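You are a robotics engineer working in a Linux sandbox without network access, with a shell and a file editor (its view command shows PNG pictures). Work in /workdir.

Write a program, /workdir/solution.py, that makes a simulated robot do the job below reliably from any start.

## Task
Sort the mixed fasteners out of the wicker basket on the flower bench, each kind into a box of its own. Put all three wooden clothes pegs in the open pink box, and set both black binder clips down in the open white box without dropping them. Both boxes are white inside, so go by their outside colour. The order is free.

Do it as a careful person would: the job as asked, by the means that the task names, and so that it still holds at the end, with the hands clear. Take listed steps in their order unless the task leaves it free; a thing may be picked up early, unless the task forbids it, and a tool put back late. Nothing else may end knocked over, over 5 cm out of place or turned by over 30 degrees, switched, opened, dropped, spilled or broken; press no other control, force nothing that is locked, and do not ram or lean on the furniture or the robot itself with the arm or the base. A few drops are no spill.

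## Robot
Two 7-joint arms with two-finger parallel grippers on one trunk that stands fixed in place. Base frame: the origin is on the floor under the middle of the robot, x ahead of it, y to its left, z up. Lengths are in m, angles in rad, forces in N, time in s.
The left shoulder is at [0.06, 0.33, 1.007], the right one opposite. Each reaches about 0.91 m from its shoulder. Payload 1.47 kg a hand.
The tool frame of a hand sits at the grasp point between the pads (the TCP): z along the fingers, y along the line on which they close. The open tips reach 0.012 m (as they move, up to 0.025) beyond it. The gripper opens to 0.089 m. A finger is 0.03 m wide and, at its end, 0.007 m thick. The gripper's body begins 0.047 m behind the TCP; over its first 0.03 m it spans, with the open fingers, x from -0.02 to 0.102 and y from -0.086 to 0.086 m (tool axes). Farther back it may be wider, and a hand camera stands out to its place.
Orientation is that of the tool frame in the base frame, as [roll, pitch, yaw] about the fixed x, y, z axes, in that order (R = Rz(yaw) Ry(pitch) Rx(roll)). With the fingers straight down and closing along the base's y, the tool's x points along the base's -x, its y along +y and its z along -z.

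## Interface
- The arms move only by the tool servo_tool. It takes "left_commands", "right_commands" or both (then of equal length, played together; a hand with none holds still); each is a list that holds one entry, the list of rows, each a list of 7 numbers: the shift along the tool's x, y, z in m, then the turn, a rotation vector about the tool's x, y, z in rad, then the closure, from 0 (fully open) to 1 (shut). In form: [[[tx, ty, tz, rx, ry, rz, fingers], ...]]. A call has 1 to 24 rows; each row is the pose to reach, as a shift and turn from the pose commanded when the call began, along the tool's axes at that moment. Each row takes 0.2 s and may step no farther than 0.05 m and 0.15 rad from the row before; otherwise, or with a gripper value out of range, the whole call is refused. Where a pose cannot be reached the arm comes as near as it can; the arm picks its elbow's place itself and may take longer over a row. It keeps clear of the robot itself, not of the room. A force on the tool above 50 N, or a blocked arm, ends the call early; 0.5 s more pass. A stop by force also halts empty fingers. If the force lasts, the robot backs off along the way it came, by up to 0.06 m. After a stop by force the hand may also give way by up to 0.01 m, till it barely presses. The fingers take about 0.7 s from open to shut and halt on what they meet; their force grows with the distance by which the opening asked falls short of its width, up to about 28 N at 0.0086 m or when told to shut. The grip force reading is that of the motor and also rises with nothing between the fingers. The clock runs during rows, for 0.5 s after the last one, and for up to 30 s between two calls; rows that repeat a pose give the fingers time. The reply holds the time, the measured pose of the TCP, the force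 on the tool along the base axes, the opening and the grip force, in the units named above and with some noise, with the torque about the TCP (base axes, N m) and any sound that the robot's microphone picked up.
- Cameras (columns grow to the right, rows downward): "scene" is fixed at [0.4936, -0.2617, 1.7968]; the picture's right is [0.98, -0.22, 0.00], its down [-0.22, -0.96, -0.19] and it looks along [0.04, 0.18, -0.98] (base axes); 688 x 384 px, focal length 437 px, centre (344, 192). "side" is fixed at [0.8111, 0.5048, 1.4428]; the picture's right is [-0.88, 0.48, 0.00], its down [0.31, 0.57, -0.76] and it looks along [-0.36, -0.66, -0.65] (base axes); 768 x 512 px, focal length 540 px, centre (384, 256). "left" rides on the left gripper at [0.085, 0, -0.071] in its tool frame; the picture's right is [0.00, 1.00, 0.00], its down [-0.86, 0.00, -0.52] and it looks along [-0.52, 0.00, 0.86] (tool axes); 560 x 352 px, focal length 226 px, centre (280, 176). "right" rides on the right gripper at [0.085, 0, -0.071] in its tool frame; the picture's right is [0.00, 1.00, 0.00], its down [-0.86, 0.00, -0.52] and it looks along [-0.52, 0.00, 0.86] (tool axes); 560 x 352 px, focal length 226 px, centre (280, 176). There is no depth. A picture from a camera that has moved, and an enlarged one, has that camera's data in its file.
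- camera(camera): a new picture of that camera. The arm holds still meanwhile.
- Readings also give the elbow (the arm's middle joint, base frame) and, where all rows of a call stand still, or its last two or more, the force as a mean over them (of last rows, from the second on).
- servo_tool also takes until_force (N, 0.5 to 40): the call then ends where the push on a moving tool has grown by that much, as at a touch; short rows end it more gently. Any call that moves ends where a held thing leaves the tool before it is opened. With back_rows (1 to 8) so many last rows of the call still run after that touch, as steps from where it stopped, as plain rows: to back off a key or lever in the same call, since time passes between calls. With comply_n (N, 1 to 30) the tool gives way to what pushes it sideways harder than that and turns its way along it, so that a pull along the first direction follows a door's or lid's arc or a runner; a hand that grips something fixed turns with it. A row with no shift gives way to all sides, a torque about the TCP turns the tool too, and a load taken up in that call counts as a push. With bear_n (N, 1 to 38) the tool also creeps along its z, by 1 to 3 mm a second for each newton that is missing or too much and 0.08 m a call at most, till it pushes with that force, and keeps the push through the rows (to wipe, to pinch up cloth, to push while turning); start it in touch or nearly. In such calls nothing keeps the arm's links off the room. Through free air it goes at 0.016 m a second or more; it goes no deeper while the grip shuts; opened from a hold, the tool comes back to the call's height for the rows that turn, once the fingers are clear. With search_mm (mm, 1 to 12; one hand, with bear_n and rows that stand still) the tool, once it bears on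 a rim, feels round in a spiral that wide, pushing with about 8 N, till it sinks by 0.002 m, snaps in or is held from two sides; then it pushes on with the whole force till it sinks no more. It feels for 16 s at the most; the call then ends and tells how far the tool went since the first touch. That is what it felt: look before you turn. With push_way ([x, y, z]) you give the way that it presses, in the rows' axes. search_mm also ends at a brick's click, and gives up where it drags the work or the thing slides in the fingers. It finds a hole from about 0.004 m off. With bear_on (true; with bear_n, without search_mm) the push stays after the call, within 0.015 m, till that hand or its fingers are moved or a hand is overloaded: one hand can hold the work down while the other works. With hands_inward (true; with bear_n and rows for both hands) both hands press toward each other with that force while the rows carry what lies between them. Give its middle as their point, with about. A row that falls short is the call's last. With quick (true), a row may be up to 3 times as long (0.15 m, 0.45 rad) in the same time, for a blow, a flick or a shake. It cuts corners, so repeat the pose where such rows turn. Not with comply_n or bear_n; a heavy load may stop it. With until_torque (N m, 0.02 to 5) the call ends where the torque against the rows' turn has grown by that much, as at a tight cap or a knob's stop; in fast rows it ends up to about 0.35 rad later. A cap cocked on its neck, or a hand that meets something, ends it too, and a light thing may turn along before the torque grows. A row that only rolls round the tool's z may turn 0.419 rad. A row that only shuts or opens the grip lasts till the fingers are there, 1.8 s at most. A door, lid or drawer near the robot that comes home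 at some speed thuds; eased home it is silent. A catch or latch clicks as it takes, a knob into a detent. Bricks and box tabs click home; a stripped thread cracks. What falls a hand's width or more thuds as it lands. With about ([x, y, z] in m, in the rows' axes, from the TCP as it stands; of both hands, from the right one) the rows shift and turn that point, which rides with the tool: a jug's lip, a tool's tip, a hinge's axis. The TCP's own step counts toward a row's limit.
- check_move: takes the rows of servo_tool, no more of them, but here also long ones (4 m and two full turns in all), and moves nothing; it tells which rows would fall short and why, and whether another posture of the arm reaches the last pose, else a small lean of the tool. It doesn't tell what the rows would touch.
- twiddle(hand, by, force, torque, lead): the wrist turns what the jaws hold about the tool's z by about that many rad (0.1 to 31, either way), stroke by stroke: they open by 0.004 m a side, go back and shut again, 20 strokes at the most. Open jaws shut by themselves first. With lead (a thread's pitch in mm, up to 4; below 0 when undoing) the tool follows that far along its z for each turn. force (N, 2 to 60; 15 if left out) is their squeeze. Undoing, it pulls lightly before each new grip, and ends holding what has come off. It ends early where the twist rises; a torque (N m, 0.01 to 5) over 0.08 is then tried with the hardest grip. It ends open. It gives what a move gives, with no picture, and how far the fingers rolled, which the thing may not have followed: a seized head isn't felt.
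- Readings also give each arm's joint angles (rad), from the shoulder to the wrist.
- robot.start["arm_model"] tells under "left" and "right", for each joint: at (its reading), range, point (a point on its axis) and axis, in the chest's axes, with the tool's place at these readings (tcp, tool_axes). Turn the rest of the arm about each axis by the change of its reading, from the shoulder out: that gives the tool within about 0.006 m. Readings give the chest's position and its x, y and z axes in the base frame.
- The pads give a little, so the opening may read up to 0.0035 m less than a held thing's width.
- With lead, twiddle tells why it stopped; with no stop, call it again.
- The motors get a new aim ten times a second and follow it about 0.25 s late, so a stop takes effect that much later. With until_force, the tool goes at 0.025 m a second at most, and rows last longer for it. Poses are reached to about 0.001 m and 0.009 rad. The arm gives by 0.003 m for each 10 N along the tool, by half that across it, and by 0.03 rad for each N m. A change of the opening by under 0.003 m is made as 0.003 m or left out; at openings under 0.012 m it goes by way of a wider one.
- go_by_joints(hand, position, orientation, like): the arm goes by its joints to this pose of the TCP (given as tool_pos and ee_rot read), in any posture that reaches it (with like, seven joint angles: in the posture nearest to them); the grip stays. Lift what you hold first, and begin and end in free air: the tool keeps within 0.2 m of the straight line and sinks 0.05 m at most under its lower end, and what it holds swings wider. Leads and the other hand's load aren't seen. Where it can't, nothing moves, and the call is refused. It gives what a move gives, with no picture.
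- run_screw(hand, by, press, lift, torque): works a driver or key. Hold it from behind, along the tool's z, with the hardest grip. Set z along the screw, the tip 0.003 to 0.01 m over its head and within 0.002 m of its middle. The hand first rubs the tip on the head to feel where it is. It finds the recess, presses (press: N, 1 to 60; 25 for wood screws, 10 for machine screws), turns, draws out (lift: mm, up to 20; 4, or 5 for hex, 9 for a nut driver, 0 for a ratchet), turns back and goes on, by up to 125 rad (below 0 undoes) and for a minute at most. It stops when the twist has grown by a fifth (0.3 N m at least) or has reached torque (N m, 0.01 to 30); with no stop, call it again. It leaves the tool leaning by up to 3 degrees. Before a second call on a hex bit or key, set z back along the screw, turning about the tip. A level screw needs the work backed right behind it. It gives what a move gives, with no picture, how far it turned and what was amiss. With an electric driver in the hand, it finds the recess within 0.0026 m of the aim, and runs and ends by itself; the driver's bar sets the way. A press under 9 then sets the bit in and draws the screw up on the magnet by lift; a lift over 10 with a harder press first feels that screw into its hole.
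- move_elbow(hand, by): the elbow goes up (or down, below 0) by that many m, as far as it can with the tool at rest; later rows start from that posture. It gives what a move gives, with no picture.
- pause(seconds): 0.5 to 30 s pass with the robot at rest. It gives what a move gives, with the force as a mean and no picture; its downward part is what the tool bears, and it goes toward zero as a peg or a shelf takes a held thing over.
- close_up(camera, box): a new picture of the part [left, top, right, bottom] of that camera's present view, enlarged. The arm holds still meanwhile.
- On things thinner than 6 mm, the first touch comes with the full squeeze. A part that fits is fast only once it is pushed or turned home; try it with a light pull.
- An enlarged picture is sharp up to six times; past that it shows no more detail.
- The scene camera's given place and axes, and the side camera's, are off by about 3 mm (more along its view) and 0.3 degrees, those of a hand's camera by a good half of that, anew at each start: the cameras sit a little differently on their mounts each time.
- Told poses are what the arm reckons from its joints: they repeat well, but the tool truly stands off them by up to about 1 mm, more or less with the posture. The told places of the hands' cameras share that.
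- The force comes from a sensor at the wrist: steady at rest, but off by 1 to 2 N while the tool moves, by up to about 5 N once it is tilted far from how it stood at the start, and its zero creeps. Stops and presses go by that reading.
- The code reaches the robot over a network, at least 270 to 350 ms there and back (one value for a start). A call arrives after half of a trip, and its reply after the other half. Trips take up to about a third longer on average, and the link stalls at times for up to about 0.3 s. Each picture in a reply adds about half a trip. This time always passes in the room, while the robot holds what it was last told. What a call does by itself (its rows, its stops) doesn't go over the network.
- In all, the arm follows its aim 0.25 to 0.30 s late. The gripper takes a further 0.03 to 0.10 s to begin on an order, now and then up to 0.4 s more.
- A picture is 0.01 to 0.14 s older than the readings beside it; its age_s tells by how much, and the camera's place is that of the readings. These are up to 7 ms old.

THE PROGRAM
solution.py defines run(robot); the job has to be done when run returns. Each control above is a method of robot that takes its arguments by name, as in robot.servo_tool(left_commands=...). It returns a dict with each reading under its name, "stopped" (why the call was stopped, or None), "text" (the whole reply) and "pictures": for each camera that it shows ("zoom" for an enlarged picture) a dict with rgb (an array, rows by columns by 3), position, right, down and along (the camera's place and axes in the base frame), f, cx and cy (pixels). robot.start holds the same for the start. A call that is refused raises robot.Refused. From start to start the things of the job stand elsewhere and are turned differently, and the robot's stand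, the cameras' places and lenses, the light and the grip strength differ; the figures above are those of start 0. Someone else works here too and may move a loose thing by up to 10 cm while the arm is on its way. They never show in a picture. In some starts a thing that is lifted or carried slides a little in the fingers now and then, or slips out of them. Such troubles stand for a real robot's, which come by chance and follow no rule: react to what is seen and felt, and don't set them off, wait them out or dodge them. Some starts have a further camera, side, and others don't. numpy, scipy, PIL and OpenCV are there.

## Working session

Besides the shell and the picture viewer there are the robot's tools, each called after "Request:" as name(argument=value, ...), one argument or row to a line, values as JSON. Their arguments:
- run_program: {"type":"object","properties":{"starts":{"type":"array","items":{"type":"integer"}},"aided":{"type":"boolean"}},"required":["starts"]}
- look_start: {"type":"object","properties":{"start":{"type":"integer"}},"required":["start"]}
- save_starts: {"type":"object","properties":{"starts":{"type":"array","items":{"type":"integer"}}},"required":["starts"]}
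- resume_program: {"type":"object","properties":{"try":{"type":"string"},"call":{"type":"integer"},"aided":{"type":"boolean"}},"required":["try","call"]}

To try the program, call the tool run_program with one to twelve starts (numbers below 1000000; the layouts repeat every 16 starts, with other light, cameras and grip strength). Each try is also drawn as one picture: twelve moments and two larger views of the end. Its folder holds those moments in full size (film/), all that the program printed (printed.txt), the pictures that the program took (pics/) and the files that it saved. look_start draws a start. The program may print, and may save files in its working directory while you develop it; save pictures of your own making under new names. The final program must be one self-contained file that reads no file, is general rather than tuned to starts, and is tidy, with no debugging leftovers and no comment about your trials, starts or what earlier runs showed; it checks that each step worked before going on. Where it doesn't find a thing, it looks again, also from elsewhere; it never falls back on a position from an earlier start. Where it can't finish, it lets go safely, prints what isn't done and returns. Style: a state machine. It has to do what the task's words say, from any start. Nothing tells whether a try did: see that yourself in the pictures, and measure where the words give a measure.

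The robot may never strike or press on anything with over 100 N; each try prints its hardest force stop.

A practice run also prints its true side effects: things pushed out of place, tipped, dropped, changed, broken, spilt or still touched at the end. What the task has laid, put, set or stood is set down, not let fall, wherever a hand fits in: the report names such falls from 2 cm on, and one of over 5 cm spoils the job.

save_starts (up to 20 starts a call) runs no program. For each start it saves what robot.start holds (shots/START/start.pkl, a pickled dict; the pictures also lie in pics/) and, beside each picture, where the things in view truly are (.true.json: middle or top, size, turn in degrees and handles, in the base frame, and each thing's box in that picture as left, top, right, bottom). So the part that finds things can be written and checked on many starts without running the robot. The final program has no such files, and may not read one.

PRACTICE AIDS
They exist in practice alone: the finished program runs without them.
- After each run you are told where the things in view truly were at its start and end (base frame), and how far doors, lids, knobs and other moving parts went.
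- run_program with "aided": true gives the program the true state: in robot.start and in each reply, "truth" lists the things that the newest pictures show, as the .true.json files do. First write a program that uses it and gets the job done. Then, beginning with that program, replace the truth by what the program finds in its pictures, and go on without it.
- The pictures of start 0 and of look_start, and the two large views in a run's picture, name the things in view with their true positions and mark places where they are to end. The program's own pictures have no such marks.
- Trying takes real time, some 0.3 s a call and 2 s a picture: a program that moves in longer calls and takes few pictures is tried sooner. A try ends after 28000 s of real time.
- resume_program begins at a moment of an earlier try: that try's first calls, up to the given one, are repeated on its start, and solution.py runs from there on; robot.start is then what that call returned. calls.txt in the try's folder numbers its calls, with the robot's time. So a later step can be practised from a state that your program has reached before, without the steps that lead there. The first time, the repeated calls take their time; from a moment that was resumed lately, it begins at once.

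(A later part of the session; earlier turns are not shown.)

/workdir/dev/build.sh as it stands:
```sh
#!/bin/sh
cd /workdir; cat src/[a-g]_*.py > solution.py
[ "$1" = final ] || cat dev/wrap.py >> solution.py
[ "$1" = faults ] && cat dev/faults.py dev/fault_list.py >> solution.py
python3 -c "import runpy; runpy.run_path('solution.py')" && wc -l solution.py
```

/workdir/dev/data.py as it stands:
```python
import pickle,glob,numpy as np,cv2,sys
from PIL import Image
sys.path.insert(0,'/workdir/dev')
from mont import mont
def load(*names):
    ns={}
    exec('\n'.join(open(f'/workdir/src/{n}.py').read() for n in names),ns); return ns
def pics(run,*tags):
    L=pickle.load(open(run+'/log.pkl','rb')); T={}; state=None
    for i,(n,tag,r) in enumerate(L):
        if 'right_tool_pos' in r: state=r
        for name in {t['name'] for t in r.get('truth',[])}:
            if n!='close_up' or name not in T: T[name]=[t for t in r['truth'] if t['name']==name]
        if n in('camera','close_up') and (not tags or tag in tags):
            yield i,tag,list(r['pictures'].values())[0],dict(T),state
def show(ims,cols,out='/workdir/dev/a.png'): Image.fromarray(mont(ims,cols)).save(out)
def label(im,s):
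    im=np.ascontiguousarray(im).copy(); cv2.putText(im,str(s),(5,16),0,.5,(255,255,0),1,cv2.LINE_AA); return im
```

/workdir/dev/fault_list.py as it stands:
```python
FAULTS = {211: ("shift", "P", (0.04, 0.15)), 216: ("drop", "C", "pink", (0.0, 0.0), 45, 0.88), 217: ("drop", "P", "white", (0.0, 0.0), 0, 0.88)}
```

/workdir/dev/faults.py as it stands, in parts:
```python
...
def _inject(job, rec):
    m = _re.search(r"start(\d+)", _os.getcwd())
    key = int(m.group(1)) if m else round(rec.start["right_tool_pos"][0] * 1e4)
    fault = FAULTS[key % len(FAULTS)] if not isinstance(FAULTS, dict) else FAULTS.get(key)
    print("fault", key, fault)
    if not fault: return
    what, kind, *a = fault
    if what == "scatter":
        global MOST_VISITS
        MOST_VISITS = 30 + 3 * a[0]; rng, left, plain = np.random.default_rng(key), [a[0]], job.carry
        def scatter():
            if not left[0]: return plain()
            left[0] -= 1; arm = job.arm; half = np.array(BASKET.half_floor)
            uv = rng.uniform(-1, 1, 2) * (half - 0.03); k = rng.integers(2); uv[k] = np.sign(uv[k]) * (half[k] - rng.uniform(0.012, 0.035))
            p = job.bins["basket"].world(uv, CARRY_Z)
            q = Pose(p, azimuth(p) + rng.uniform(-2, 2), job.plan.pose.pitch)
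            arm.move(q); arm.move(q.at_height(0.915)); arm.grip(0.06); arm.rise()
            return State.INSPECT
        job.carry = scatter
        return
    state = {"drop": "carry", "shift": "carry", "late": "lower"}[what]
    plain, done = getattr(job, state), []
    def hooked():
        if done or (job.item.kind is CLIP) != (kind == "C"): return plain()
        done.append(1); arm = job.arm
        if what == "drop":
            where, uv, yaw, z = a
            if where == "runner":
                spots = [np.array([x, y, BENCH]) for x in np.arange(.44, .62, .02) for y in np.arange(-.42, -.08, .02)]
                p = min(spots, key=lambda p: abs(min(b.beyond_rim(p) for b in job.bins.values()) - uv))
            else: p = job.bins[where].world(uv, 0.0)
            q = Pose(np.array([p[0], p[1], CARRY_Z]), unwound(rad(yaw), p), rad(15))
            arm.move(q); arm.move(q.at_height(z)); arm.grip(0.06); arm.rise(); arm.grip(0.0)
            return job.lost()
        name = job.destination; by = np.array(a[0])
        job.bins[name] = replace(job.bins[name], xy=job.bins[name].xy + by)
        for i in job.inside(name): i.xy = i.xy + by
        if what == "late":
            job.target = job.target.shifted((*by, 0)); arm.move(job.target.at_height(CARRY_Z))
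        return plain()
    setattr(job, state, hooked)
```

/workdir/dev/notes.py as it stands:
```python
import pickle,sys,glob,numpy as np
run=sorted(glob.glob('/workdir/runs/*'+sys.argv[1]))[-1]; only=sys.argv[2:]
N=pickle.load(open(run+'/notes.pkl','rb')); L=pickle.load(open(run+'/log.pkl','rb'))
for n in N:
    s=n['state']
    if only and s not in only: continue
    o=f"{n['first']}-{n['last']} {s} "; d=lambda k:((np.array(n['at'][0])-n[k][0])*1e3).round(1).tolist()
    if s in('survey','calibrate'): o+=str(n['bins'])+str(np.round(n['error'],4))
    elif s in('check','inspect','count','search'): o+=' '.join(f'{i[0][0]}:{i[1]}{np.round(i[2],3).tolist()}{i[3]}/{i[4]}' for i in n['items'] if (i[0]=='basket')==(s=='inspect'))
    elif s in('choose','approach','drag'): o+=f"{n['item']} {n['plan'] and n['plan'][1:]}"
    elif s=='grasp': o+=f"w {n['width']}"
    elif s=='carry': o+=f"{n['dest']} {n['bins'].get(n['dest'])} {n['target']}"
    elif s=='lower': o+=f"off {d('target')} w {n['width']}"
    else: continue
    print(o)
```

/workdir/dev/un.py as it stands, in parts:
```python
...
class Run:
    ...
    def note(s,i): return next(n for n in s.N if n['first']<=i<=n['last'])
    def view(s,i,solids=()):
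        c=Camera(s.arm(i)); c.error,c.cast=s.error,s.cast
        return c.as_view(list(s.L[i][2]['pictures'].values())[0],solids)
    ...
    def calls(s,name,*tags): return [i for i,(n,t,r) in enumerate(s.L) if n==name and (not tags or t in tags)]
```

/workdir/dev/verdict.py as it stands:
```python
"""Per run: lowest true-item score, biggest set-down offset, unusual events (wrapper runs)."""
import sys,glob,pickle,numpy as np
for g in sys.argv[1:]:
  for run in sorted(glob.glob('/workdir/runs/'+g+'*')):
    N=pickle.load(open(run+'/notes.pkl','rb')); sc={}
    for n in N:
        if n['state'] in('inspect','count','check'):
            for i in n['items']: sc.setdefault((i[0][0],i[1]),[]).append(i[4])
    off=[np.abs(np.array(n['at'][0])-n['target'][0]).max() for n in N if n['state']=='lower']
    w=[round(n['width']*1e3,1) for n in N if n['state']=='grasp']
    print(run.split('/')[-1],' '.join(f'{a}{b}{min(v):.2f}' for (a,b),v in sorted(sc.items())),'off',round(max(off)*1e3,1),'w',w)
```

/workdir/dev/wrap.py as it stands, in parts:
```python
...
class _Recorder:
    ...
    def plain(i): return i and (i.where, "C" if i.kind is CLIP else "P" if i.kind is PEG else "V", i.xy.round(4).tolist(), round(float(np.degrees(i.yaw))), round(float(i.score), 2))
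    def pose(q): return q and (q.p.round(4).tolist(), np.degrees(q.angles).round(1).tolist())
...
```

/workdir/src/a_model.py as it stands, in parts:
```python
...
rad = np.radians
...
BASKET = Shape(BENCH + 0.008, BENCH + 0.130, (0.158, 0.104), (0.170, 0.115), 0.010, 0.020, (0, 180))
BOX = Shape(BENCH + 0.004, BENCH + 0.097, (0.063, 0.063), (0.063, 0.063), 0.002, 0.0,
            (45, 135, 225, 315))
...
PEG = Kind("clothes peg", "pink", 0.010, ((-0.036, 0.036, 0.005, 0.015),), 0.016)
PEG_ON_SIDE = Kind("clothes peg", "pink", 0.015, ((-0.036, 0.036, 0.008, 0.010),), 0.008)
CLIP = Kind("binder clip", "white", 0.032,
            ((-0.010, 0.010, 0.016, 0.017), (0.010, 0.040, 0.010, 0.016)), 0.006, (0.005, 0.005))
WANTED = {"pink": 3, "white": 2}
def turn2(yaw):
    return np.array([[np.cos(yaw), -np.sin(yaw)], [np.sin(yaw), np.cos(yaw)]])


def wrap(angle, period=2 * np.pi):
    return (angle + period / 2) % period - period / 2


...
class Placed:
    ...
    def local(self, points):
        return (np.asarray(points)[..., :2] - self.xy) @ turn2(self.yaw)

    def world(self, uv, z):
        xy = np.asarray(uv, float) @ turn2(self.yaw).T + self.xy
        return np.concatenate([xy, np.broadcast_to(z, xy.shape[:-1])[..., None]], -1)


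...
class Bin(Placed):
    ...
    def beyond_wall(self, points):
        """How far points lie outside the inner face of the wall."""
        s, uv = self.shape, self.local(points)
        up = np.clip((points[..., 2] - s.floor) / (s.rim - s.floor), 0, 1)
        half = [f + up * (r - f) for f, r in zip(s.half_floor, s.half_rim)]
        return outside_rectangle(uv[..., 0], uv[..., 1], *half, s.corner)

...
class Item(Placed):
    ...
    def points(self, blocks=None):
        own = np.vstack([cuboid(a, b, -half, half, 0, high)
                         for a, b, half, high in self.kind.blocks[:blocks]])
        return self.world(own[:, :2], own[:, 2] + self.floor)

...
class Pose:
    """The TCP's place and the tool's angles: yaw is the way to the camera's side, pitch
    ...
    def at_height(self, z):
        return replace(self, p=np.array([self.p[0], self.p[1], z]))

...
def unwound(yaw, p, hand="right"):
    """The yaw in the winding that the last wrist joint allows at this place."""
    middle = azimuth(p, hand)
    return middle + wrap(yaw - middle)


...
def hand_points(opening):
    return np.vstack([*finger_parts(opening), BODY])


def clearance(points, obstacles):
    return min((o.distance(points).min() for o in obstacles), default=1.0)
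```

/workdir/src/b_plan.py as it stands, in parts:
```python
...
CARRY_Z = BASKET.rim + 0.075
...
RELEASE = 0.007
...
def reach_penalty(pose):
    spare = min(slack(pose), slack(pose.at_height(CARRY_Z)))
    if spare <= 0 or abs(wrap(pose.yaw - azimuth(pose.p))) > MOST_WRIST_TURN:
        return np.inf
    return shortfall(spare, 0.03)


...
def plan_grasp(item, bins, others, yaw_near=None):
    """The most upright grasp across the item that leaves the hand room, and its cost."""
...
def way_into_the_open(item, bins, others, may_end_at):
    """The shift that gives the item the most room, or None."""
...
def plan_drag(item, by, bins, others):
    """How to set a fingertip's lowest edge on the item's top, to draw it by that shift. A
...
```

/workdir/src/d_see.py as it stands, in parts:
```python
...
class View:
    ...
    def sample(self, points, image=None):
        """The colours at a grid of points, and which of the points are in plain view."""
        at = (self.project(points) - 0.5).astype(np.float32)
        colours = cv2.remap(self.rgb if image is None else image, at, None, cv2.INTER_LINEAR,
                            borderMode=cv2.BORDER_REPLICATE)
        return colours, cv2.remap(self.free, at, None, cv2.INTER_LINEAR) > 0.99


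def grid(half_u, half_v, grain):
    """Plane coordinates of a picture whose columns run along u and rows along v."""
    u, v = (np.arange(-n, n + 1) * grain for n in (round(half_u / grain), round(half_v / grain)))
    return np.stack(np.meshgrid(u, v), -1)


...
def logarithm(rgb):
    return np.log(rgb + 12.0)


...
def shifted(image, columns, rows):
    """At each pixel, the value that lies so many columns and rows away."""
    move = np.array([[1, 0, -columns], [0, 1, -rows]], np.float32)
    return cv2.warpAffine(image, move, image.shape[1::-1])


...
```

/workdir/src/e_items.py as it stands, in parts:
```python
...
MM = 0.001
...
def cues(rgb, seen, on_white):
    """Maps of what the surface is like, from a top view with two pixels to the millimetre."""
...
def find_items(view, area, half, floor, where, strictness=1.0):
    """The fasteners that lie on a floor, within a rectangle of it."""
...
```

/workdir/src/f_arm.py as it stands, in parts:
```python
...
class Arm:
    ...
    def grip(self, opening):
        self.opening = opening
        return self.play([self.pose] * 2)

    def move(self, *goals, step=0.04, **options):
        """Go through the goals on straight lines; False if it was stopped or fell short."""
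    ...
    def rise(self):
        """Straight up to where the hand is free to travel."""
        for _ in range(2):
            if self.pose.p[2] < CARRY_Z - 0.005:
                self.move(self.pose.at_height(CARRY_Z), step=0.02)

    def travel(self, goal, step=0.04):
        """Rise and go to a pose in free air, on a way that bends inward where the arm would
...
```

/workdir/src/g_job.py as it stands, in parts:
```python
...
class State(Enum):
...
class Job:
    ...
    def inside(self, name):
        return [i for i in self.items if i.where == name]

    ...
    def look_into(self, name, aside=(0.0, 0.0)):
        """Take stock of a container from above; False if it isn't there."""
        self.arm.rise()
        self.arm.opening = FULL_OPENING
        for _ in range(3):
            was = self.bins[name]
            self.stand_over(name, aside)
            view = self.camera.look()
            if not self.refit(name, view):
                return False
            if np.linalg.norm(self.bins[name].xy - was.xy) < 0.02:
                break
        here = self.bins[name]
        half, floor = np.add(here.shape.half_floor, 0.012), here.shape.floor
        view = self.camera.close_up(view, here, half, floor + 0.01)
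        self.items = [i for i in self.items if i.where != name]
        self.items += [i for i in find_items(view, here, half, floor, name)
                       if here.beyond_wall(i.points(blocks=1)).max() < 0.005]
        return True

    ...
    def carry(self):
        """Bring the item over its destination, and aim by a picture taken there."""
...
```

```bash
cd /workdir && python3 dev/verdict.py 024 | cut -c1-170
```

```text
024_start104 bC0.88 bP0.87 pP0.88 wC0.66 off 3.3 w [9.5, 0.0, 9.5, 32.0, 9.5, 33.7]
024_start112 bC0.88 bP0.86 pP0.88 wC0.56 off 3.1 w [9.5, 9.5, 32.0, 0.0, 9.5, 33.5]
024_start114 bC0.90 bP0.87 pP0.86 wC0.41 off 3.6 w [9.6, 9.6, 32.0, 10.4, 32.8]
024_start115 bC0.84 bP0.88 pP0.84 wC0.65 off 2.5 w [9.5, 9.5, 31.9, 9.5, 33.3]
024_start116 bC0.84 bP0.85 pP0.83 wC0.69 off 3.3 w [9.6, 9.6, 31.9, 9.6, 32.9]
024_start121 bC0.90 bP0.89 pP0.83 wC0.68 off 2.9 w [9.5, 9.5, 31.9, 9.5, 33.1]
024_start123 bC0.81 bP0.88 pP0.83 wC0.54 off 3.1 w [9.6, 9.6, 32.0, 9.6, 33.2]
024_start124 bC0.89 bP0.88 pP0.81 wC0.63 off 3.2 w [9.6, 9.6, 32.0, 10.4, 33.2]
024_start125 bC0.89 bP0.88 pP0.86 wC0.68 off 2.9 w [9.7, 0.0, 9.7, 32.1, 10.0, 33.2]
024_start126 bC0.90 bP0.89 pP0.88 wC0.58 off 3.3 w [9.7, 9.7, 32.0, 10.3, 32.9]
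024_start127 bC0.83 bP0.88 pP0.80 wC0.61 off 3.0 w [9.6, 9.6, 31.9, 9.6, 33.1]
024_start130 bC0.90 bP0.89 pP0.88 wC0.47 off 2.5 w [9.6, 9.6, 32.0, 10.4, 33.1]
```

View /workdir/runs/024_start104/film.png

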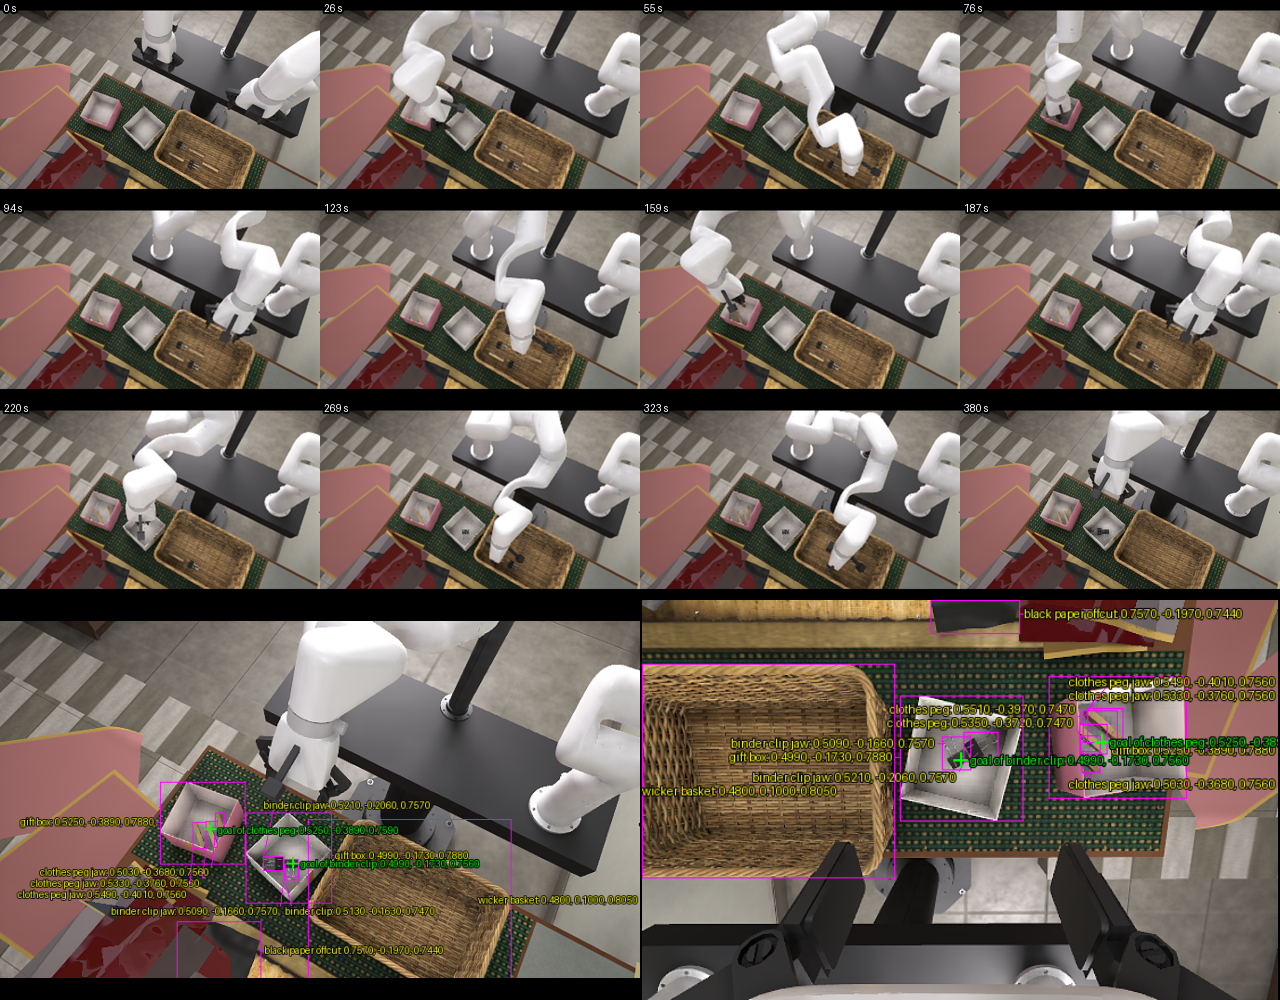

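```bash
cd /workdir/dev && cat > t_moves.py <<'E'
from un import *
K={'C':CLIP,'P':PEG,'V':PEG_ON_SIDE}
STD={'P':[(-.005,-.02),(.055,-.09),(.02,.06)],'C':[(.05,-.019),(0,-.104)]}
for path in sorted(glob.glob('/workdir/runs/*')):
    try:
        if 'fault' in open(path+'/printed.txt').read()[:2000]: continue
        N=pickle.load(open(path+'/notes.pkl','rb'))
    except Exception: continue
    if int(path.split('/')[-1][:3])in(19,20): continue
    for k,n in enumerate(N):
        if n['state']!='inspect': continue
        b=Bin(np.array(n['bins']['basket'][0]),rad(n['bins']['basket'][1]),BASKET)
        mv=[i for i in n['items'] if i[0]=='basket' and min(np.linalg.norm(np.array(i[2])-b.xy-s) for s in STD['C' if i[1]=='C' else 'P'])>0.02]
        if mv:
            i=mv[0]; it=Item(np.array(i[2]),rad(i[3]),K[i[1]],BASKET.floor,'basket')
            rest=[Item(np.array(j[2]),rad(j[3]),K[j[1]],BASKET.floor,'basket') for j in n['items'] if j[0]=='basket' and j is not i]
            print(path.split('/')[-1],i[1],((it.xy-b.xy)*1e3).round(),i[3],'wall',round(clearance(it.points(),[b])*1e3),'others',round(clearance(it.points(),rest)*1e3),'cost',round(plan_grasp(it,[b],[])[1],1),'drags',sum(m['state']=='drag' for m in N)); break
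E
python3 t_moves.py; cat t_cover.py | head -30
```

```text
013_start50 C [ 43. -73.] -40 wall 24 others 1000 cost 0.8 drags 0
014_start49 P [ 6. 77.] -96 wall 45 others 39 cost 0.1 drags 0
015_start49 P [ 64. 112.] -111 wall 11 others 57 cost 2.8 drags 0
015_start57 P [-6. 64.] 90 wall 58 others 44 cost 0.1 drags 0
015_start61 P [-76.  86.] 126 wall 3 others 60 cost 2.1 drags 0
017_start72 C [-49. -91.] 106 wall 35 others 81 cost 3.5 drags 0
017_start74 P [77. 88.] -112 wall 10 others 35 cost 6.2 drags 0
017_start75 C [-40. -24.] 101 wall 47 others 55 cost 1.5 drags 0
017_start83 C [84.  7.] 175 wall 8 others 1000 cost 2.3 drags 0
021_start104 C [ -2. -28.] 91 wall 86 others 1000 cost 0.1 drags 0
024_start104 P [-18.  55.] 97 wall 67 others 49 cost 0.1 drags 0
024_start112 P [-23. -50.] 122 wall 58 others 53 cost 0.1 drags 0
024_start125 P [-27.  76.] 101 wall 46 others 59 cost 0.1 drags 0
"""Share of random poses in the basket that have a grasp, a drag, and a set-down."""
from un import *
from multiprocessing import Pool
from collections import Counter
B=Bin(np.array([.53,.10]),rad(90),BASKET); X=Bin(np.array([.52,-.3]),rad(10),BOX)
def one(seed):
    g=np.random.default_rng(seed); kind={'C':CLIP,'P':PEG,'V':PEG_ON_SIDE}[sys.argv[1]]
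    while True:
        it=Item(B.world(g.uniform(-1,1,2)*BASKET.half_floor,0)[:2],g.uniform(-np.pi,np.pi) if seed%2 else g.integers(4)*np.pi/2+g.normal()*.1,kind,BASKET.floor,'basket')
        w=-B.beyond_wall(it.points()).max()
        if 0<w<.02: break
    p,c=plan_grasp(it,[B,X],[]); d=None; t=0
    if p is None or c>9:
        t=time.time(); by=way_into_the_open(it,[B,X],[],lambda xy:True); d=plan_drag(it,by,[B,X],[]); t=time.time()-t
        if d is None: print('  none',B.local(it.xy).round(3),round(np.degrees(it.yaw-B.yaw)%180),round(w,4))
    return w,c,bool(p),d and (d.opening,*np.abs(np.degrees(d.pose.angles[1:])).round().tolist()),t
if __name__=='__main__':
    with Pool(2) as P: O=P.map(one,range(int(sys.argv[2])))
    print(Counter(('easy' if o[1]<=9 else 'awkward' if o[2] else 'none','drag' if o[3] else '') for o in O),'time',max(o[4] for o in O))
    print(Counter(o[3] for o in O if o[3]).most_common())
```

```bash
cd /workdir/dev && cat > t_mover.py <<'E'
"""Monte Carlo of a 5-10 cm move within the basket: is there a grasp, or else a drag?"""
from un import *
from multiprocessing import Pool
from collections import Counter
STD=[(PEG,(-.005,-.02)),(PEG,(.055,-.09)),(PEG,(.02,.06)),(CLIP,(.05,-.019)),(CLIP,(0,-.104))]
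PLACES=[(.58,.10),(.53,.10),(.58,.05),(.53,.15),(.48,.10),(.53,.05)]
def one(seed):
    g=np.random.default_rng(seed); B=Bin(np.array(PLACES[seed%6]),rad(90),BASKET); kind,at=STD[seed//6%5]
    while True:
        a=g.uniform(0,2*np.pi); it=Item(B.xy+at+g.uniform(.05,.1)*np.array([np.cos(a),np.sin(a)]),rad(90+g.uniform(-40,40)),kind,BASKET.floor,'basket')
        w=-B.beyond_wall(it.points()).max()
        if w>0.001: break
    p,c=plan_grasp(it,[B],[]); d=None
    if p is None or c>9:
        by=way_into_the_open(it,[B],[],lambda xy:True); d=by is not None and plan_drag(it,by,[B],[])
    return kind.name,'easy' if c<=9 else 'awkward' if p else 'none',bool(d),B.xy,((it.xy-B.xy)*1e3).round(),round(np.degrees(it.yaw)),round(w*1e3)
if __name__=='__main__':
    with Pool(2) as P: O=P.map(one,range(int(sys.argv[1])))
    print(Counter(o[:3] for o in O))
    for o in O:
        if o[1]=='none' and not o[2]: print(*o)
E
time python3 t_mover.py 600 | cut -c1-330 | head -30
```

```text
Counter({('clothes peg', 'easy', False): 332, ('binder clip', 'easy', False): 178, ('binder clip', 'none', True): 60, ('clothes peg', 'none', True): 28, ('binder clip', 'awkward', True): 2})
real	1m28.059s
user	2m51.721s
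sys	0m0.113s
```

```bash
cd /workdir && python3 - <<'E'
p='dev/faults.py'; s=open(p).read()
s=s.replace('''    if what == "scatter":
        global MOST_VISITS
''','''    global MOST_VISITS
    if what == "push":
        MOST_VISITS = 30 + 3 * a[0]; rng, left, plain = np.random.default_rng(key), [a[0]], job.carry
        def push():
            if not left[0]: return plain()
            left[0] -= 1; arm, B, g = job.arm, job.bins["basket"], job.plan; it = g.item; rest = job.inside("basket"); half = np.array(BASKET.half_floor)
            for _ in range(3000):
                t = replace(it, xy=B.world(rng.uniform(-1, 1, 2) * half, 0)[:2], yaw=it.yaw + rad(rng.uniform(-40, 40)))
                w = -B.beyond_wall(t.points()).max()
                if not 0.001 < w < 0.02 or clearance(t.points(), rest) < 0.025: continue
                uv = B.local(t.points()); k = np.argmin(half - np.abs(uv).max(0)); n = np.zeros(2); n[k] = np.sign(uv[:, k].mean()); n = np.append(turn2(B.yaw) @ n, 0)
                for d in np.arange(0.015, 0.06, 0.005):
                    st = replace(t, xy=t.xy - d * n[:2]); q = replace(g.pose, p=st.world(it.local(g.pose.p), g.pose.p[2]), yaw=g.pose.yaw + t.yaw - it.yaw)
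                    pts = q.carry(hand_points(it.kind.width + RELEASE))
                    if clearance(pts, [B]) > 0.005: break
                else: continue
                if reach_penalty(q) == np.inf or clearance(np.vstack([pts, st.points()]), rest) < 0.006: continue
                f = Pose(np.zeros(3), unwound(np.arctan2(-n[1], -n[0]), t.xy), rad(-10)); own = f.carry(hand_points(0.0)); tips = own[own[:, 2] < own[:, 2].min() + 0.012]
                body = t.points(blocks=1); back = (body @ n).min(); mid = body.mean(0)
                end = f.shifted(np.append((mid + n * (back - mid @ n - (tips @ n).max()))[:2], BASKET.floor + 0.002 - own[:, 2].min())); begin = end.shifted(-n * (d + 0.006))
                way = np.vstack([x.carry(hand_points(0.0)) for x in (begin, end)])
                if clearance(way, [B]) < 0.002 or clearance(way, rest) < 0.004 or reach_penalty(end) == np.inf or reach_penalty(begin) == np.inf: continue
                if plan_grasp(t, [B], [])[0] is None: break
            else: return plain()
            print("push", it.kind.name, (B.local(t.xy) * 1e3).round(), round(np.degrees(wrap(t.yaw - B.yaw))), "gap", round(w * 1e3))
            arm.travel(q.at_height(CARRY_Z)); arm.move(q.shifted((0, 0, 0.001)), until_force=4); arm.grip(arm.width + RELEASE); arm.rise(); arm.opening = 0.001
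            arm.travel(begin.at_height(CARRY_Z)); arm.move(begin, until_force=5) and arm.move(end, step=0.004, until_force=5); arm.move(arm.pose.shifted(-n * 0.004)); arm.rise()
            return State.INSPECT
        job.carry = push
        return
    if what == "scatter":
''')
open(p,'w').write(s)
E
echo 'FAULTS = [("push", "", 5)]' > dev/fault_list.py; dev/build.sh faults
```

```text
1510 solution.py
```

Request:
run_program(
  starts=[224,229,230,233],
  aided=true,
)

```text
start 224: the program ran to its end; ended at 577 s after 194 calls; force stops 0; side effects: none; picture: runs/025_start224/film.png
truly, at the start (base frame, m): clothes peg middle [0.575, 0.08, 0.751], turned -90.0 degrees; gift box middle [0.65, -0.183, 0.788], turned -70.0 degrees; clothes peg middle [0.635, 0.01, 0.751], turned -90.0 degrees; clothes peg middle [0.6, 0.16, 0.751], turned -90.0 degrees; binder clip middle [0.63, 0.095, 0.751], turned -90.0 degrees; gift box middle [0.634, -0.377, 0.788], turned -20.0 degrees; binder clip middle [0.58, 0.01, 0.751], turned -90.0 degrees; wicker basket middle [0.58, 0.1, 0.805], turned -90.0 degrees; clothes peg jaw middle [0.575, 0.076, 0.76], turned to -0.0 degrees (shut 0.0, open 17.0)
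truly, at the end (base frame, m): clothes peg middle [0.673, -0.161, 0.747], turned 154.0 degrees; gift box middle [0.65, -0.183, 0.788], turned -70.0 degrees; clothes peg middle [0.654, -0.185, 0.747], turned 156.0 degrees; clothes peg middle [0.648, -0.214, 0.747], turned 159.0 degrees; binder clip middle [0.677, -0.356, 0.747], turned -154.0 degrees; gift box middle [0.634, -0.377, 0.788], turned -20.0 degrees; binder clip middle [0.622, -0.401, 0.747], turned 114.0 degrees; binder clip jaw middle [0.62, -0.397, 0.757], turned to -0.0 degrees (shut 0.0, open 28.0); binder clip jaw middle [0.673, -0.358, 0.757], turned to -0.0 degrees (shut 0.0, open 28.0); clothes peg jaw middle [0.644, -0.213, 0.756], turned to -0.0 degrees (shut 0.0, open 17.0); clothes peg jaw middle [0.65, -0.183, 0.756], turned to -0.0 degrees (shut 0.0, open 17.0); clothes peg jaw middle [0.669, -0.16, 0.756], turned to -0.0 degrees (shut 0.0, open 17.0); gold wrapping sheet middle [0.837, -0.373, 0.747], its own corners [[0.749, -0.301, 0.75], [0.765, -0.462, 0.74], [0.924, -0.448, 0.74], [0.91, -0.284, 0.74]], 100% lying open
truly, parts that move: clothes peg jaw turns from 0 (shut) to 17 (open) degrees: -0 at the start, -0 to -0 on the way, -0 at the end; tool drawer slides from 0 (shut) to 300 (open) mm: 0 at the start, 0 to 0 on the way, 0 at the end; binder clip jaw turns from 0 (shut) to 28 (open) degrees: -0 at the start, -0 to -0 on the way, -0 at the end; clothes peg jaw turns from 0 (shut) to 17 (open) degrees: -0 at the start, -0 to -0 on the way, -0 at the end; clothes peg jaw turns from 0 (shut) to 17 (open) degrees: -0 at the start, -0 to -0 on the way, -0 at the end; binder clip jaw turns from 0 (shut) to 28 (open) degrees: -0 at the start, -0 to -0 on the way, -0 at the end;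 binder clip jaw turns from 0 (shut) to 28 (open) degrees: -0 at the start, -0 to -0 on the way, -0 at the end; clothes peg jaw turns from 0 (shut) to 17 (open) degrees: -0 at the start, -0 to -0 on the way, -0 at the end
fault 224 ('push', '', 5)
push binder clip [-138.   41.] -34 gap 3
push clothes peg [-78. -84.] -15 gap 6
Done: three pegs are in the pink box and two clips in the white one.
su grP+ grP+ grC grP grC+ drP grP+ drC grC+ co

start 229: the program ran to its end; ended at 642 s after 216 calls; force stops 0; side effects: none; picture: runs/025_start229/film.png
truly, at the start (base frame, m): clothes peg middle [0.525, 0.13, 0.751], turned -90.0 degrees; gift box middle [0.618, -0.17, 0.788], turned -83.0 degrees; clothes peg middle [0.585, 0.06, 0.751], turned -90.0 degrees; clothes peg middle [0.55, 0.21, 0.751], turned -90.0 degrees; binder clip middle [0.58, 0.145, 0.751], turned -90.0 degrees; gift box middle [0.437, -0.194, 0.788], turned 106.0 degrees; binder clip middle [0.53, 0.06, 0.751], turned -90.0 degrees; wicker basket middle [0.53, 0.15, 0.805], turned -90.0 degrees; clothes peg jaw middle [0.55, 0.205, 0.76], turned to -0.0 degrees (shut 0.0, open 17.0); clothes peg jaw middle [0.525, 0.125, 0.76], turned to -0.0 degrees (shut 0.0, open 17.0); binder clip jaw middle [0.58, 0.14, 0.761], turned to -0.0 degrees (shut 0.0, open 28.0); binder clip jaw middle [0.53, 0.055, 0.761], turned to -0.0 degrees (shut 0.0, open 28.0); clothes peg jaw middle [0.585, 0.055, 0.76], turned to -0.0 degrees (shut 0.0, open 17.0)
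truly, at the end (base frame, m): clothes peg middle [0.601, -0.144, 0.747], turned -130.0 degrees; gift box middle [0.618, -0.17, 0.788], turned -83.0 degrees; clothes peg middle [0.627, -0.165, 0.749], turned -133.0 degrees; clothes peg middle [0.646, -0.18, 0.747], turned -127.0 degrees; binder clip middle [0.396, -0.171, 0.747], turned -30.0 degrees; gift box middle [0.437, -0.194, 0.788], turned 106.0 degrees; binder clip middle [0.441, -0.194, 0.747], turned -30.0 degrees; binder clip jaw middle [0.4, -0.173, 0.757], turned to -0.0 degrees (shut 0.0, open 28.0); binder clip jaw middle [0.445, -0.196, 0.757], turned to -0.0 degrees (shut 0.0, open 28.0); clothes peg jaw middle [0.598, -0.148, 0.756], turned to -0.0 degrees (shut 0.0, open 17.0); clothes peg jaw middle [0.618, -0.162, 0.749], turned to -0.0 degrees (shut 0.0, open 17.0); clothes peg jaw middle [0.644, -0.184, 0.756], turned to -0.0 degrees (shut 0.0, open 17.0)
truly, parts that move: clothes peg jaw turns from 0 (shut) to 17 (open) degrees: -0 at the start, -0 to -0 on the way, -0 at the end; clothes peg jaw turns from 0 (shut) to 17 (open) degrees: -0 at the start, -0 to -0 on the way, -0 at the end; binder clip jaw turns from 0 (shut) to 28 (open) degrees: -0 at the start, -0 to -0 on the way, -0 at the end; binder clip jaw turns from 0 (shut) to 28 (open) degrees: -0 at the start, -0 to -0 on the way, -0 at the end; clothes peg jaw turns from 0 (shut) to 17 (open) degrees: -0 at the start, -0 to -0 on the way, -0 at the end; binder clip jaw turns from 0 (shut) to 28 (open) degrees: -0 at the start, -0 to -0 on the way, -0 at the end; clothes peg jaw turns from 0 (shut) to 17 (open) degrees: -0 at the start, -0 to -0 on the way, -0 at the end; tool drawer slides from 0 (shut) to 300 (open) mm: 0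 at the start, 0 to 0 on the way, 0 at the end
fault 229 ('push', '', 5)
push binder clip [-136.    6.] 38 gap 5
push clothes peg [-89. -82.] -5 gap 14
push binder clip [-138.   16.] 50 gap 1
Done: three pegs are in the pink box and two clips in the white one.
su grP+ grP+ grC grP grC grC+ grC+ drP drV grV+ co

start 230: the program ran to its end; ended at 691 s after 227 calls; force stops 0; side effects: none; picture: runs/025_start230/film.png
truly, at the start (base frame, m): clothes peg middle [0.475, 0.08, 0.751], turned -90.0 degrees; gift box middle [0.489, -0.384, 0.788], turned -25.0 degrees; clothes peg middle [0.535, 0.01, 0.751], turned -90.0 degrees; clothes peg middle [0.5, 0.16, 0.751], turned -90.0 degrees; binder clip middle [0.53, 0.095, 0.751], turned -90.0 degrees; gift box middle [0.433, -0.163, 0.788], turned 5.0 degrees; binder clip middle [0.48, 0.01, 0.751], turned -90.0 degrees; wicker basket middle [0.48, 0.1, 0.805], turned -90.0 degrees; clothes peg jaw middle [0.475, 0.076, 0.76], turned to -0.0 degrees (shut 0.0, open 17.0); clothes peg jaw middle [0.5, 0.156, 0.76], turned to -0.0 degrees (shut 0.0, open 17.0); binder clip jaw middle [0.53, 0.091, 0.761], turned to -0.0 degrees (shut 0.0, open 28.0); binder clip jaw middle [0.48, 0.006, 0.761], turned to -0.0 degrees (shut 0.0, open 28.0); clothes peg jaw middle [0.535, 0.006, 0.76], turned to -0.0 degrees (shut 0.0, open 17.0)
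truly, at the end (base frame, m): clothes peg middle [0.505, -0.408, 0.747], turned -158.0 degrees; gift box middle [0.489, -0.384, 0.788], turned -25.0 degrees; clothes peg middle [0.497, -0.388, 0.749], turned -165.0 degrees; clothes peg middle [0.486, -0.353, 0.747], turned -161.0 degrees; binder clip middle [0.397, -0.132, 0.747], turned -41.0 degrees; gift box middle [0.433, -0.163, 0.788], turned 5.0 degrees; binder clip middle [0.45, -0.178, 0.747], turned 138.0 degrees; binder clip jaw middle [0.4, -0.135, 0.757], turned to -0.0 degrees (shut 0.0, open 28.0); binder clip jaw middle [0.447, -0.175, 0.757], turned to -0.0 degrees (shut 0.0, open 28.0); clothes peg jaw middle [0.482, -0.354, 0.756], turned to -0.0 degrees (shut 0.0, open 17.0); wicker basket middle [0.48, 0.1, 0.805], turned -90.0 degrees; clothes peg jaw middle [0.49, -0.38, 0.749], turned to -0.0 degrees (shut 0.0, open 17.0); clothes peg jaw middle [0.501, -0.41, 0.756], turned to -0.0 degrees (shut 0.0, open 17.0)
truly, parts that move: clothes peg jaw turns from 0 (shut) to 17 (open) degrees: -0 at the start, -0 to -0 on the way, -0 at the end; clothes peg jaw turns from 0 (shut) to 17 (open) degrees: -0 at the start, -0 to -0 on the way, -0 at the end; binder clip jaw turns from 0 (shut) to 28 (open) degrees: -0 at the start, -0 to -0 on the way, -0 at the end; binder clip jaw turns from 0 (shut) to 28 (open) degrees: -0 at the start, -0 to -0 on the way, -0 at the end; clothes peg jaw turns from 0 (shut) to 17 (open) degrees: -0 at the start, -0 to -0 on the way, -0 at the end; binder clip jaw turns from 0 (shut) to 28 (open) degrees: -0 at the start, -0 to -0 on the way, -0 at the end; clothes peg jaw turns from 0 (shut) to 17 (open) degrees: -0 at the start, -0 to 1 on the way, 1 at the end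; tool drawer slides from 0 (shut) to 300 (open) mm: 0 at the start, 0 to 0 on the way, 0 at the end
fault 230 ('push', '', 5)
push binder clip [-143.   27.] -7 gap 3
push binder clip [119.  40.] -47 gap 4
push clothes peg [-86. -88.] -1 gap 11
Done: three pegs are in the pink box and two clips in the white one.
su grP+ grP+ grC grC grP grC+ drP drC grC+ drV grV+ co

start 233: the program ran to its end; ended at 693 s after 244 calls; force stops 0; side effects: none; picture: runs/025_start233/film.png
truly, at the start (base frame, m): clothes peg middle [0.525, 0.03, 0.751], turned -90.0 degrees; gift box middle [0.63, -0.25, 0.788], turned -90.0 degrees; clothes peg middle [0.585, -0.04, 0.751], turned -90.0 degrees; clothes peg middle [0.55, 0.11, 0.751], turned -90.0 degrees; binder clip middle [0.58, 0.045, 0.751], turned -90.0 degrees; gift box middle [0.451, -0.336, 0.788], turned -3.0 degrees; binder clip middle [0.53, -0.04, 0.751], turned -90.0 degrees; binder clip jaw middle [0.53, -0.045, 0.761], turned to -0.0 degrees (shut 0.0, open 28.0); wicker basket middle [0.53, 0.05, 0.805], turned -90.0 degrees; clothes peg jaw middle [0.585, -0.045, 0.76], turned to -0.0 degrees (shut 0.0, open 17.0); clothes peg jaw middle [0.55, 0.105, 0.76], turned to -0.0 degrees (shut 0.0, open 17.0); clothes peg jaw middle [0.525, 0.025, 0.76], turned to -0.0 degrees (shut 0.0, open 17.0); binder clip jaw middle [0.58, 0.04, 0.761], turned to -0.0 degrees (shut 0.0, open 28.0)
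truly, at the end (base frame, m): clothes peg middle [0.657, -0.265, 0.747], turned -134.0 degrees; gift box middle [0.63, -0.25, 0.788], turned -90.0 degrees; clothes peg middle [0.64, -0.231, 0.747], turned -131.0 degrees; clothes peg middle [0.618, -0.226, 0.747], turned -136.0 degrees; binder clip middle [0.465, -0.322, 0.747], turned -137.0 degrees; gift box middle [0.451, -0.336, 0.788], turned -3.0 degrees; binder clip middle [0.42, -0.364, 0.747], turned 42.0 degrees; clothes peg jaw middle [0.615, -0.229, 0.756], turned to -0.0 degrees (shut 0.0, open 17.0); clothes peg jaw middle [0.637, -0.234, 0.756], turned to -0.0 degrees (shut 0.0, open 17.0); clothes peg jaw middle [0.654, -0.268, 0.756], turned to -0.0 degrees (shut 0.0, open 17.0); binder clip jaw middle [0.461, -0.325, 0.757], turned to -0.0 degrees (shut 0.0, open 28.0); binder clip jaw middle [0.423, -0.361, 0.757], turned to -0.0 degrees (shut 0.0, open 28.0); black paper offcut middle [0.807, -0.247, 0.744], its own corners [[0.733, -0.19, 0.756], [0.75, -0.305, 0.751], [0.875, -0.329, 0.741], [0.869, -0.165, 0.74]], 100% lying open; wicker basket middle [0.53, 0.05, 0.805], turned -90.0 degrees; short maroon offcut middle [0.836, -0.259, 0.742], its own corners [[0.795, -0.231, 0.742], [0.78, -0.306, 0.748], [0.891, -0.334, 0.741], [0.878, -0.165, 0.74]], 100% lying open; gold wrapping sheet middle [0.787, -0.423, 0.747], its own corners [[0.699, -0.351, 0.75], [0.715, -0.512, 0.74], [0.874, -0.498, 0.74], [0.86, -0.334, 0.74]], 100% lying open
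truly, parts that move: binder clip jaw turns from 0 (shut) to 28 (open) degrees: -0 at the start, -0 to -0 on the way, -0 at the end; clothes peg jaw turns from 0 (shut) to 17 (open) degrees: -0 at the start, -0 to -0 on the way, -0 at the end; clothes peg jaw turns from 0 (shut) to 17 (open) degrees: -0 at the start, -0 to -0 on the way, -0 at the end; clothes peg jaw turns from 0 (shut) to 17 (open) degrees: -0 at the start, -0 to -0 on the way, -0 at the end; binder clip jaw turns from 0 (shut) to 28 (open) degrees: -0 at the start, -0 to -0 on the way, -0 at the end; binder clip jaw turns from 0 (shut) to 28 (open) degrees: -0 at the start, -0 to -0 on the way, -0 at the end; tool drawer slides from 0 (shut) to 300 (open) mm: 0 at the start, 0 to 0 on the way, 0 at the end; clothes peg jaw turns from 0 (shut) to 17 (open) degrees: -0 at the start, -0 to -0 on the way, -0 at the end
fault 233 ('push', '', 5)
push binder clip [-138.   22.] 33 gap 3
push binder clip [-145.  -46.] 2 gap 2
Not done: 1 binder clip(s) not seen in the white box.
su grP+ grP+ grC grP+ grC grC+ drC grC+ co se co se
```

```bash
cd /workdir/dev && python3 notes.py 025_start233 check count search 2>/dev/null | tail -7 | sed 's/p:P[^ ]* [^ ]* \?//g' | cut -c1-160; cat > t_233.py <<'E'
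from un import *
r=Run('025_start233'); ims=[]
for i in r.calls('close_up','count','search','check'):
    v=r.view(i); b=r.bins['white']
    if np.linalg.norm(v.position[:2]-b.xy)>0.06 or v.position[2]>1.08: continue
    half=np.add(BOX.half_floor,0.012); its=find_items(v,b,half,BOX.floor,'white',0.5)
    uv=grid(*half,MM/2); rgb,seen=v.sample(b.world(uv,BOX.floor+.008)); m=cues(rgb,seen,True)
    print(i,[(j.kind.name[0],(b.local(j.xy)*1e3).round().tolist(),round(np.degrees(wrap(j.yaw-b.yaw))),round(j.score,2),round(b.beyond_wall(j.points(blocks=1)).max(),3)) for j in its])
    ims.append([label(rgb.clip(0,255).astype(np.uint8),i)]+[cv2.resize(np.repeat((m[k]*255).clip(0,255).astype(np.uint8)[...,None],3,2),rgb.shape[1::-1]) for k in('black','edge','wire')])
show(sum(ims[-4:-1],[]),4)
E
python3 t_233.py
```

```text
134-136 check w:C[0.452, -0.333]44/0.81
149-148 check w:C[0.452, -0.333]44/0.81
169-171 check w:C[0.453, -0.333]44/0.95
175-180 count w:C[0.452, -0.333]43/0.89
181-228 search w:C[0.452, -0.334]-137/0.7 w:C[0.433, -0.353]-139/0.46
229-234 count w:C[0.452, -0.333]43/0.87
235-243 search w:C[0.452, -0.333]41/0.92 
136 [('b', [2.0, -0.0], -43, np.float64(0.81), np.float64(-0.042)), ('b', [54.0, -51.0], 134, np.float64(0.17), np.float64(0.009))]
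171 [('b', [2.0, -0.0], -43, np.float64(0.95), np.float64(-0.042)), ('b', [-57.0, 53.0], -39, np.float64(0.29), np.float64(0.012)), ('b', [-17.0, 19.0], 139, np.float64(0.28), np.float64(-0.026)), ('b', [53.0, -51.0], 134, np.float64(0.21), np.float64(0.009))]
180 [('b', [2.0, -0.0], -43, np.float64(0.89), np.float64(-0.043)), ('b', [53.0, -51.0], 135, np.float64(0.2), np.float64(0.008)), ('b', [-58.0, 52.0], -39, np.float64(0.19), np.float64(0.012)), ('b', [45.0, 56.0], 80, np.float64(0.18), np.float64(0.006)), ('b', [-18.0, 18.0], 137, np.float64(0.18), np.float64(-0.027))]
228 [('b', [1.0, 0.0], 137, np.float64(0.71), np.float64(-0.044)), ('b', [-19.0, 18.0], 134, np.float64(0.47), np.float64(-0.026)), ('b', [-57.0, 52.0], -36, np.float64(0.26), np.float64(0.012))]
234 [('b', [2.0, 0.0], -43, np.float64(0.87), np.float64(-0.043)), ('b', [-58.0, 52.0], -35, np.float64(0.22), np.float64(0.012)), ('b', [49.0, -54.0], 126, np.float64(0.16), np.float64(0.009))]
237 [('b', [2.0, -0.0], -45, np.float64(0.92), np.float64(-0.042)), ('b', [-54.0, 56.0], -50, np.float64(0.19), np.float64(0.011)), ('b', [-27.0, 29.0], 140, np.float64(0.17), np.float64(-0.016))]
```

View /workdir/dev/a.png

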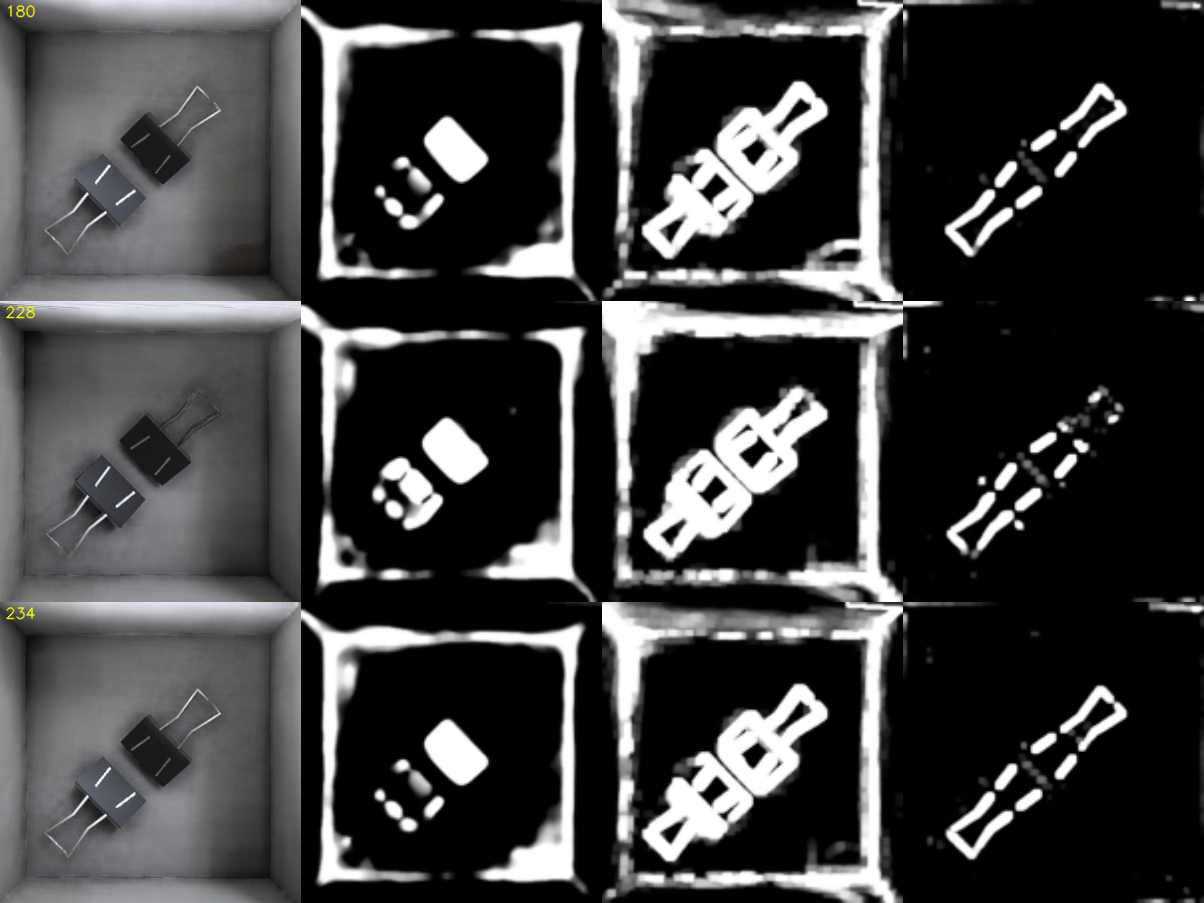

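```bash
cd /workdir/dev && cat > t_wbox.py <<'E'
"""Cache top views of the boxes from logged runs."""
from un import *
from multiprocessing import Pool
cv2.setNumThreads(1)
def one(name):
    r=Run(name); out=[]
    for i in r.calls('close_up','count','check'):
        n=r.note(i); v=r.view(i)
        for k in WANTED:
            b=Bin(np.array(n['bins'][k][0]),rad(n['bins'][k][1]),BOX)
            if np.linalg.norm(v.position[:2]-b.xy)>0.04: continue
            uv=grid(*np.add(BOX.half_floor,0.012),MM/2); rgb,seen=v.sample(b.world(uv,BOX.floor+.008))
            its=[(b.local(np.array(j[2])),rad(j[3])-b.yaw) for j in n['items'] if j[0]==k and j[1]=='C']
            out.append((name,i,k,n['state'],rgb.astype(np.float16),seen,its))
    return out
if __name__=='__main__':
    names=[p.split('/')[-1] for g in sys.argv[1:] for p in sorted(glob.glob('/workdir/runs/'+g+'*')) if not p.endswith('021_start104')]
    with Pool(2) as p: R=sum(p.map(one,names,1),[])
    pickle.dump(R,open('wbox.pkl','wb')); print(len(R))
E
python3 t_wbox.py 015 017 021 024 025 && cat > t_wbox2.py <<'E'
from un import *
R=pickle.load(open('wbox.pkl','rb')); rows=[]; sh=[]
for name,i,k,st,rgb,seen,its in R:
    if k!='white' or st!='count': continue
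    rgb=rgb.astype(np.float32)
    if name=='025_start233': its=its+[(np.array([-.021,.020]),rad(137))]
    coarse=cv2.resize(rgb,None,fx=.25,fy=.25,interpolation=cv2.INTER_AREA); g=cv2.resize(cv2.medianBlur(coarse.clip(0,255).astype(np.uint8),31).astype(np.float32),rgb.shape[1::-1])
    soft=cv2.GaussianBlur(rgb,(0,0),1.5); L=logarithm(soft.mean(-1))-logarithm(g.mean(-1)); B=(logarithm(soft)-logarithm(g))@(-.5,-.5,1)
    uv=grid(.075,.075,MM/2); away=np.abs(uv).max(-1)<.062
    for xy,a in its:
        loc=Placed(xy,a).local(uv); m=(np.abs(loc[...,0])<.007)&(np.abs(loc[...,1])<.014); away&=np.hypot(loc[...,0]-.012,loc[...,1])>.034
        rows.append((np.median(L[m]),np.median(B[m]),name[-6:]))
    sh.append((np.percentile(L[away],1),np.percentile(B[away],99)))
for r in sorted(rows)[-14:]: print(round(r[0],2),round(r[1],3),r[2],end=' | ')
print('\nclip blue',np.percentile([r[1] for r in rows],[0,10,50,100]).round(3),'\nfloor darkest',np.percentile([s[0] for s in sh],[0,50,100]).round(2),'floor bluest',np.percentile([s[1] for s in sh],[0,50,100]).round(3))
E
python3 t_wbox2.py
```

```text
251
-0.67 0.026 art126 | -0.65 0.007 art229 | -0.64 0.037 tart59 | -0.64 0.015 art125 | -0.63 0.045 tart75 | -0.61 0.038 art230 | -0.59 0.056 art121 | -0.59 0.048 art106 | -0.56 0.044 art114 | -0.49 0.043 art130 | -0.44 0.082 art123 | -0.39 0.05 art112 | -0.14 0.054 art233 | -0.13 0.053 art233 | 
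clip blue [-0.034 -0.01   0.012  0.082] 
floor darkest [-0.99 -0.79 -0.45] floor bluest [0.019 0.029 0.056]
```

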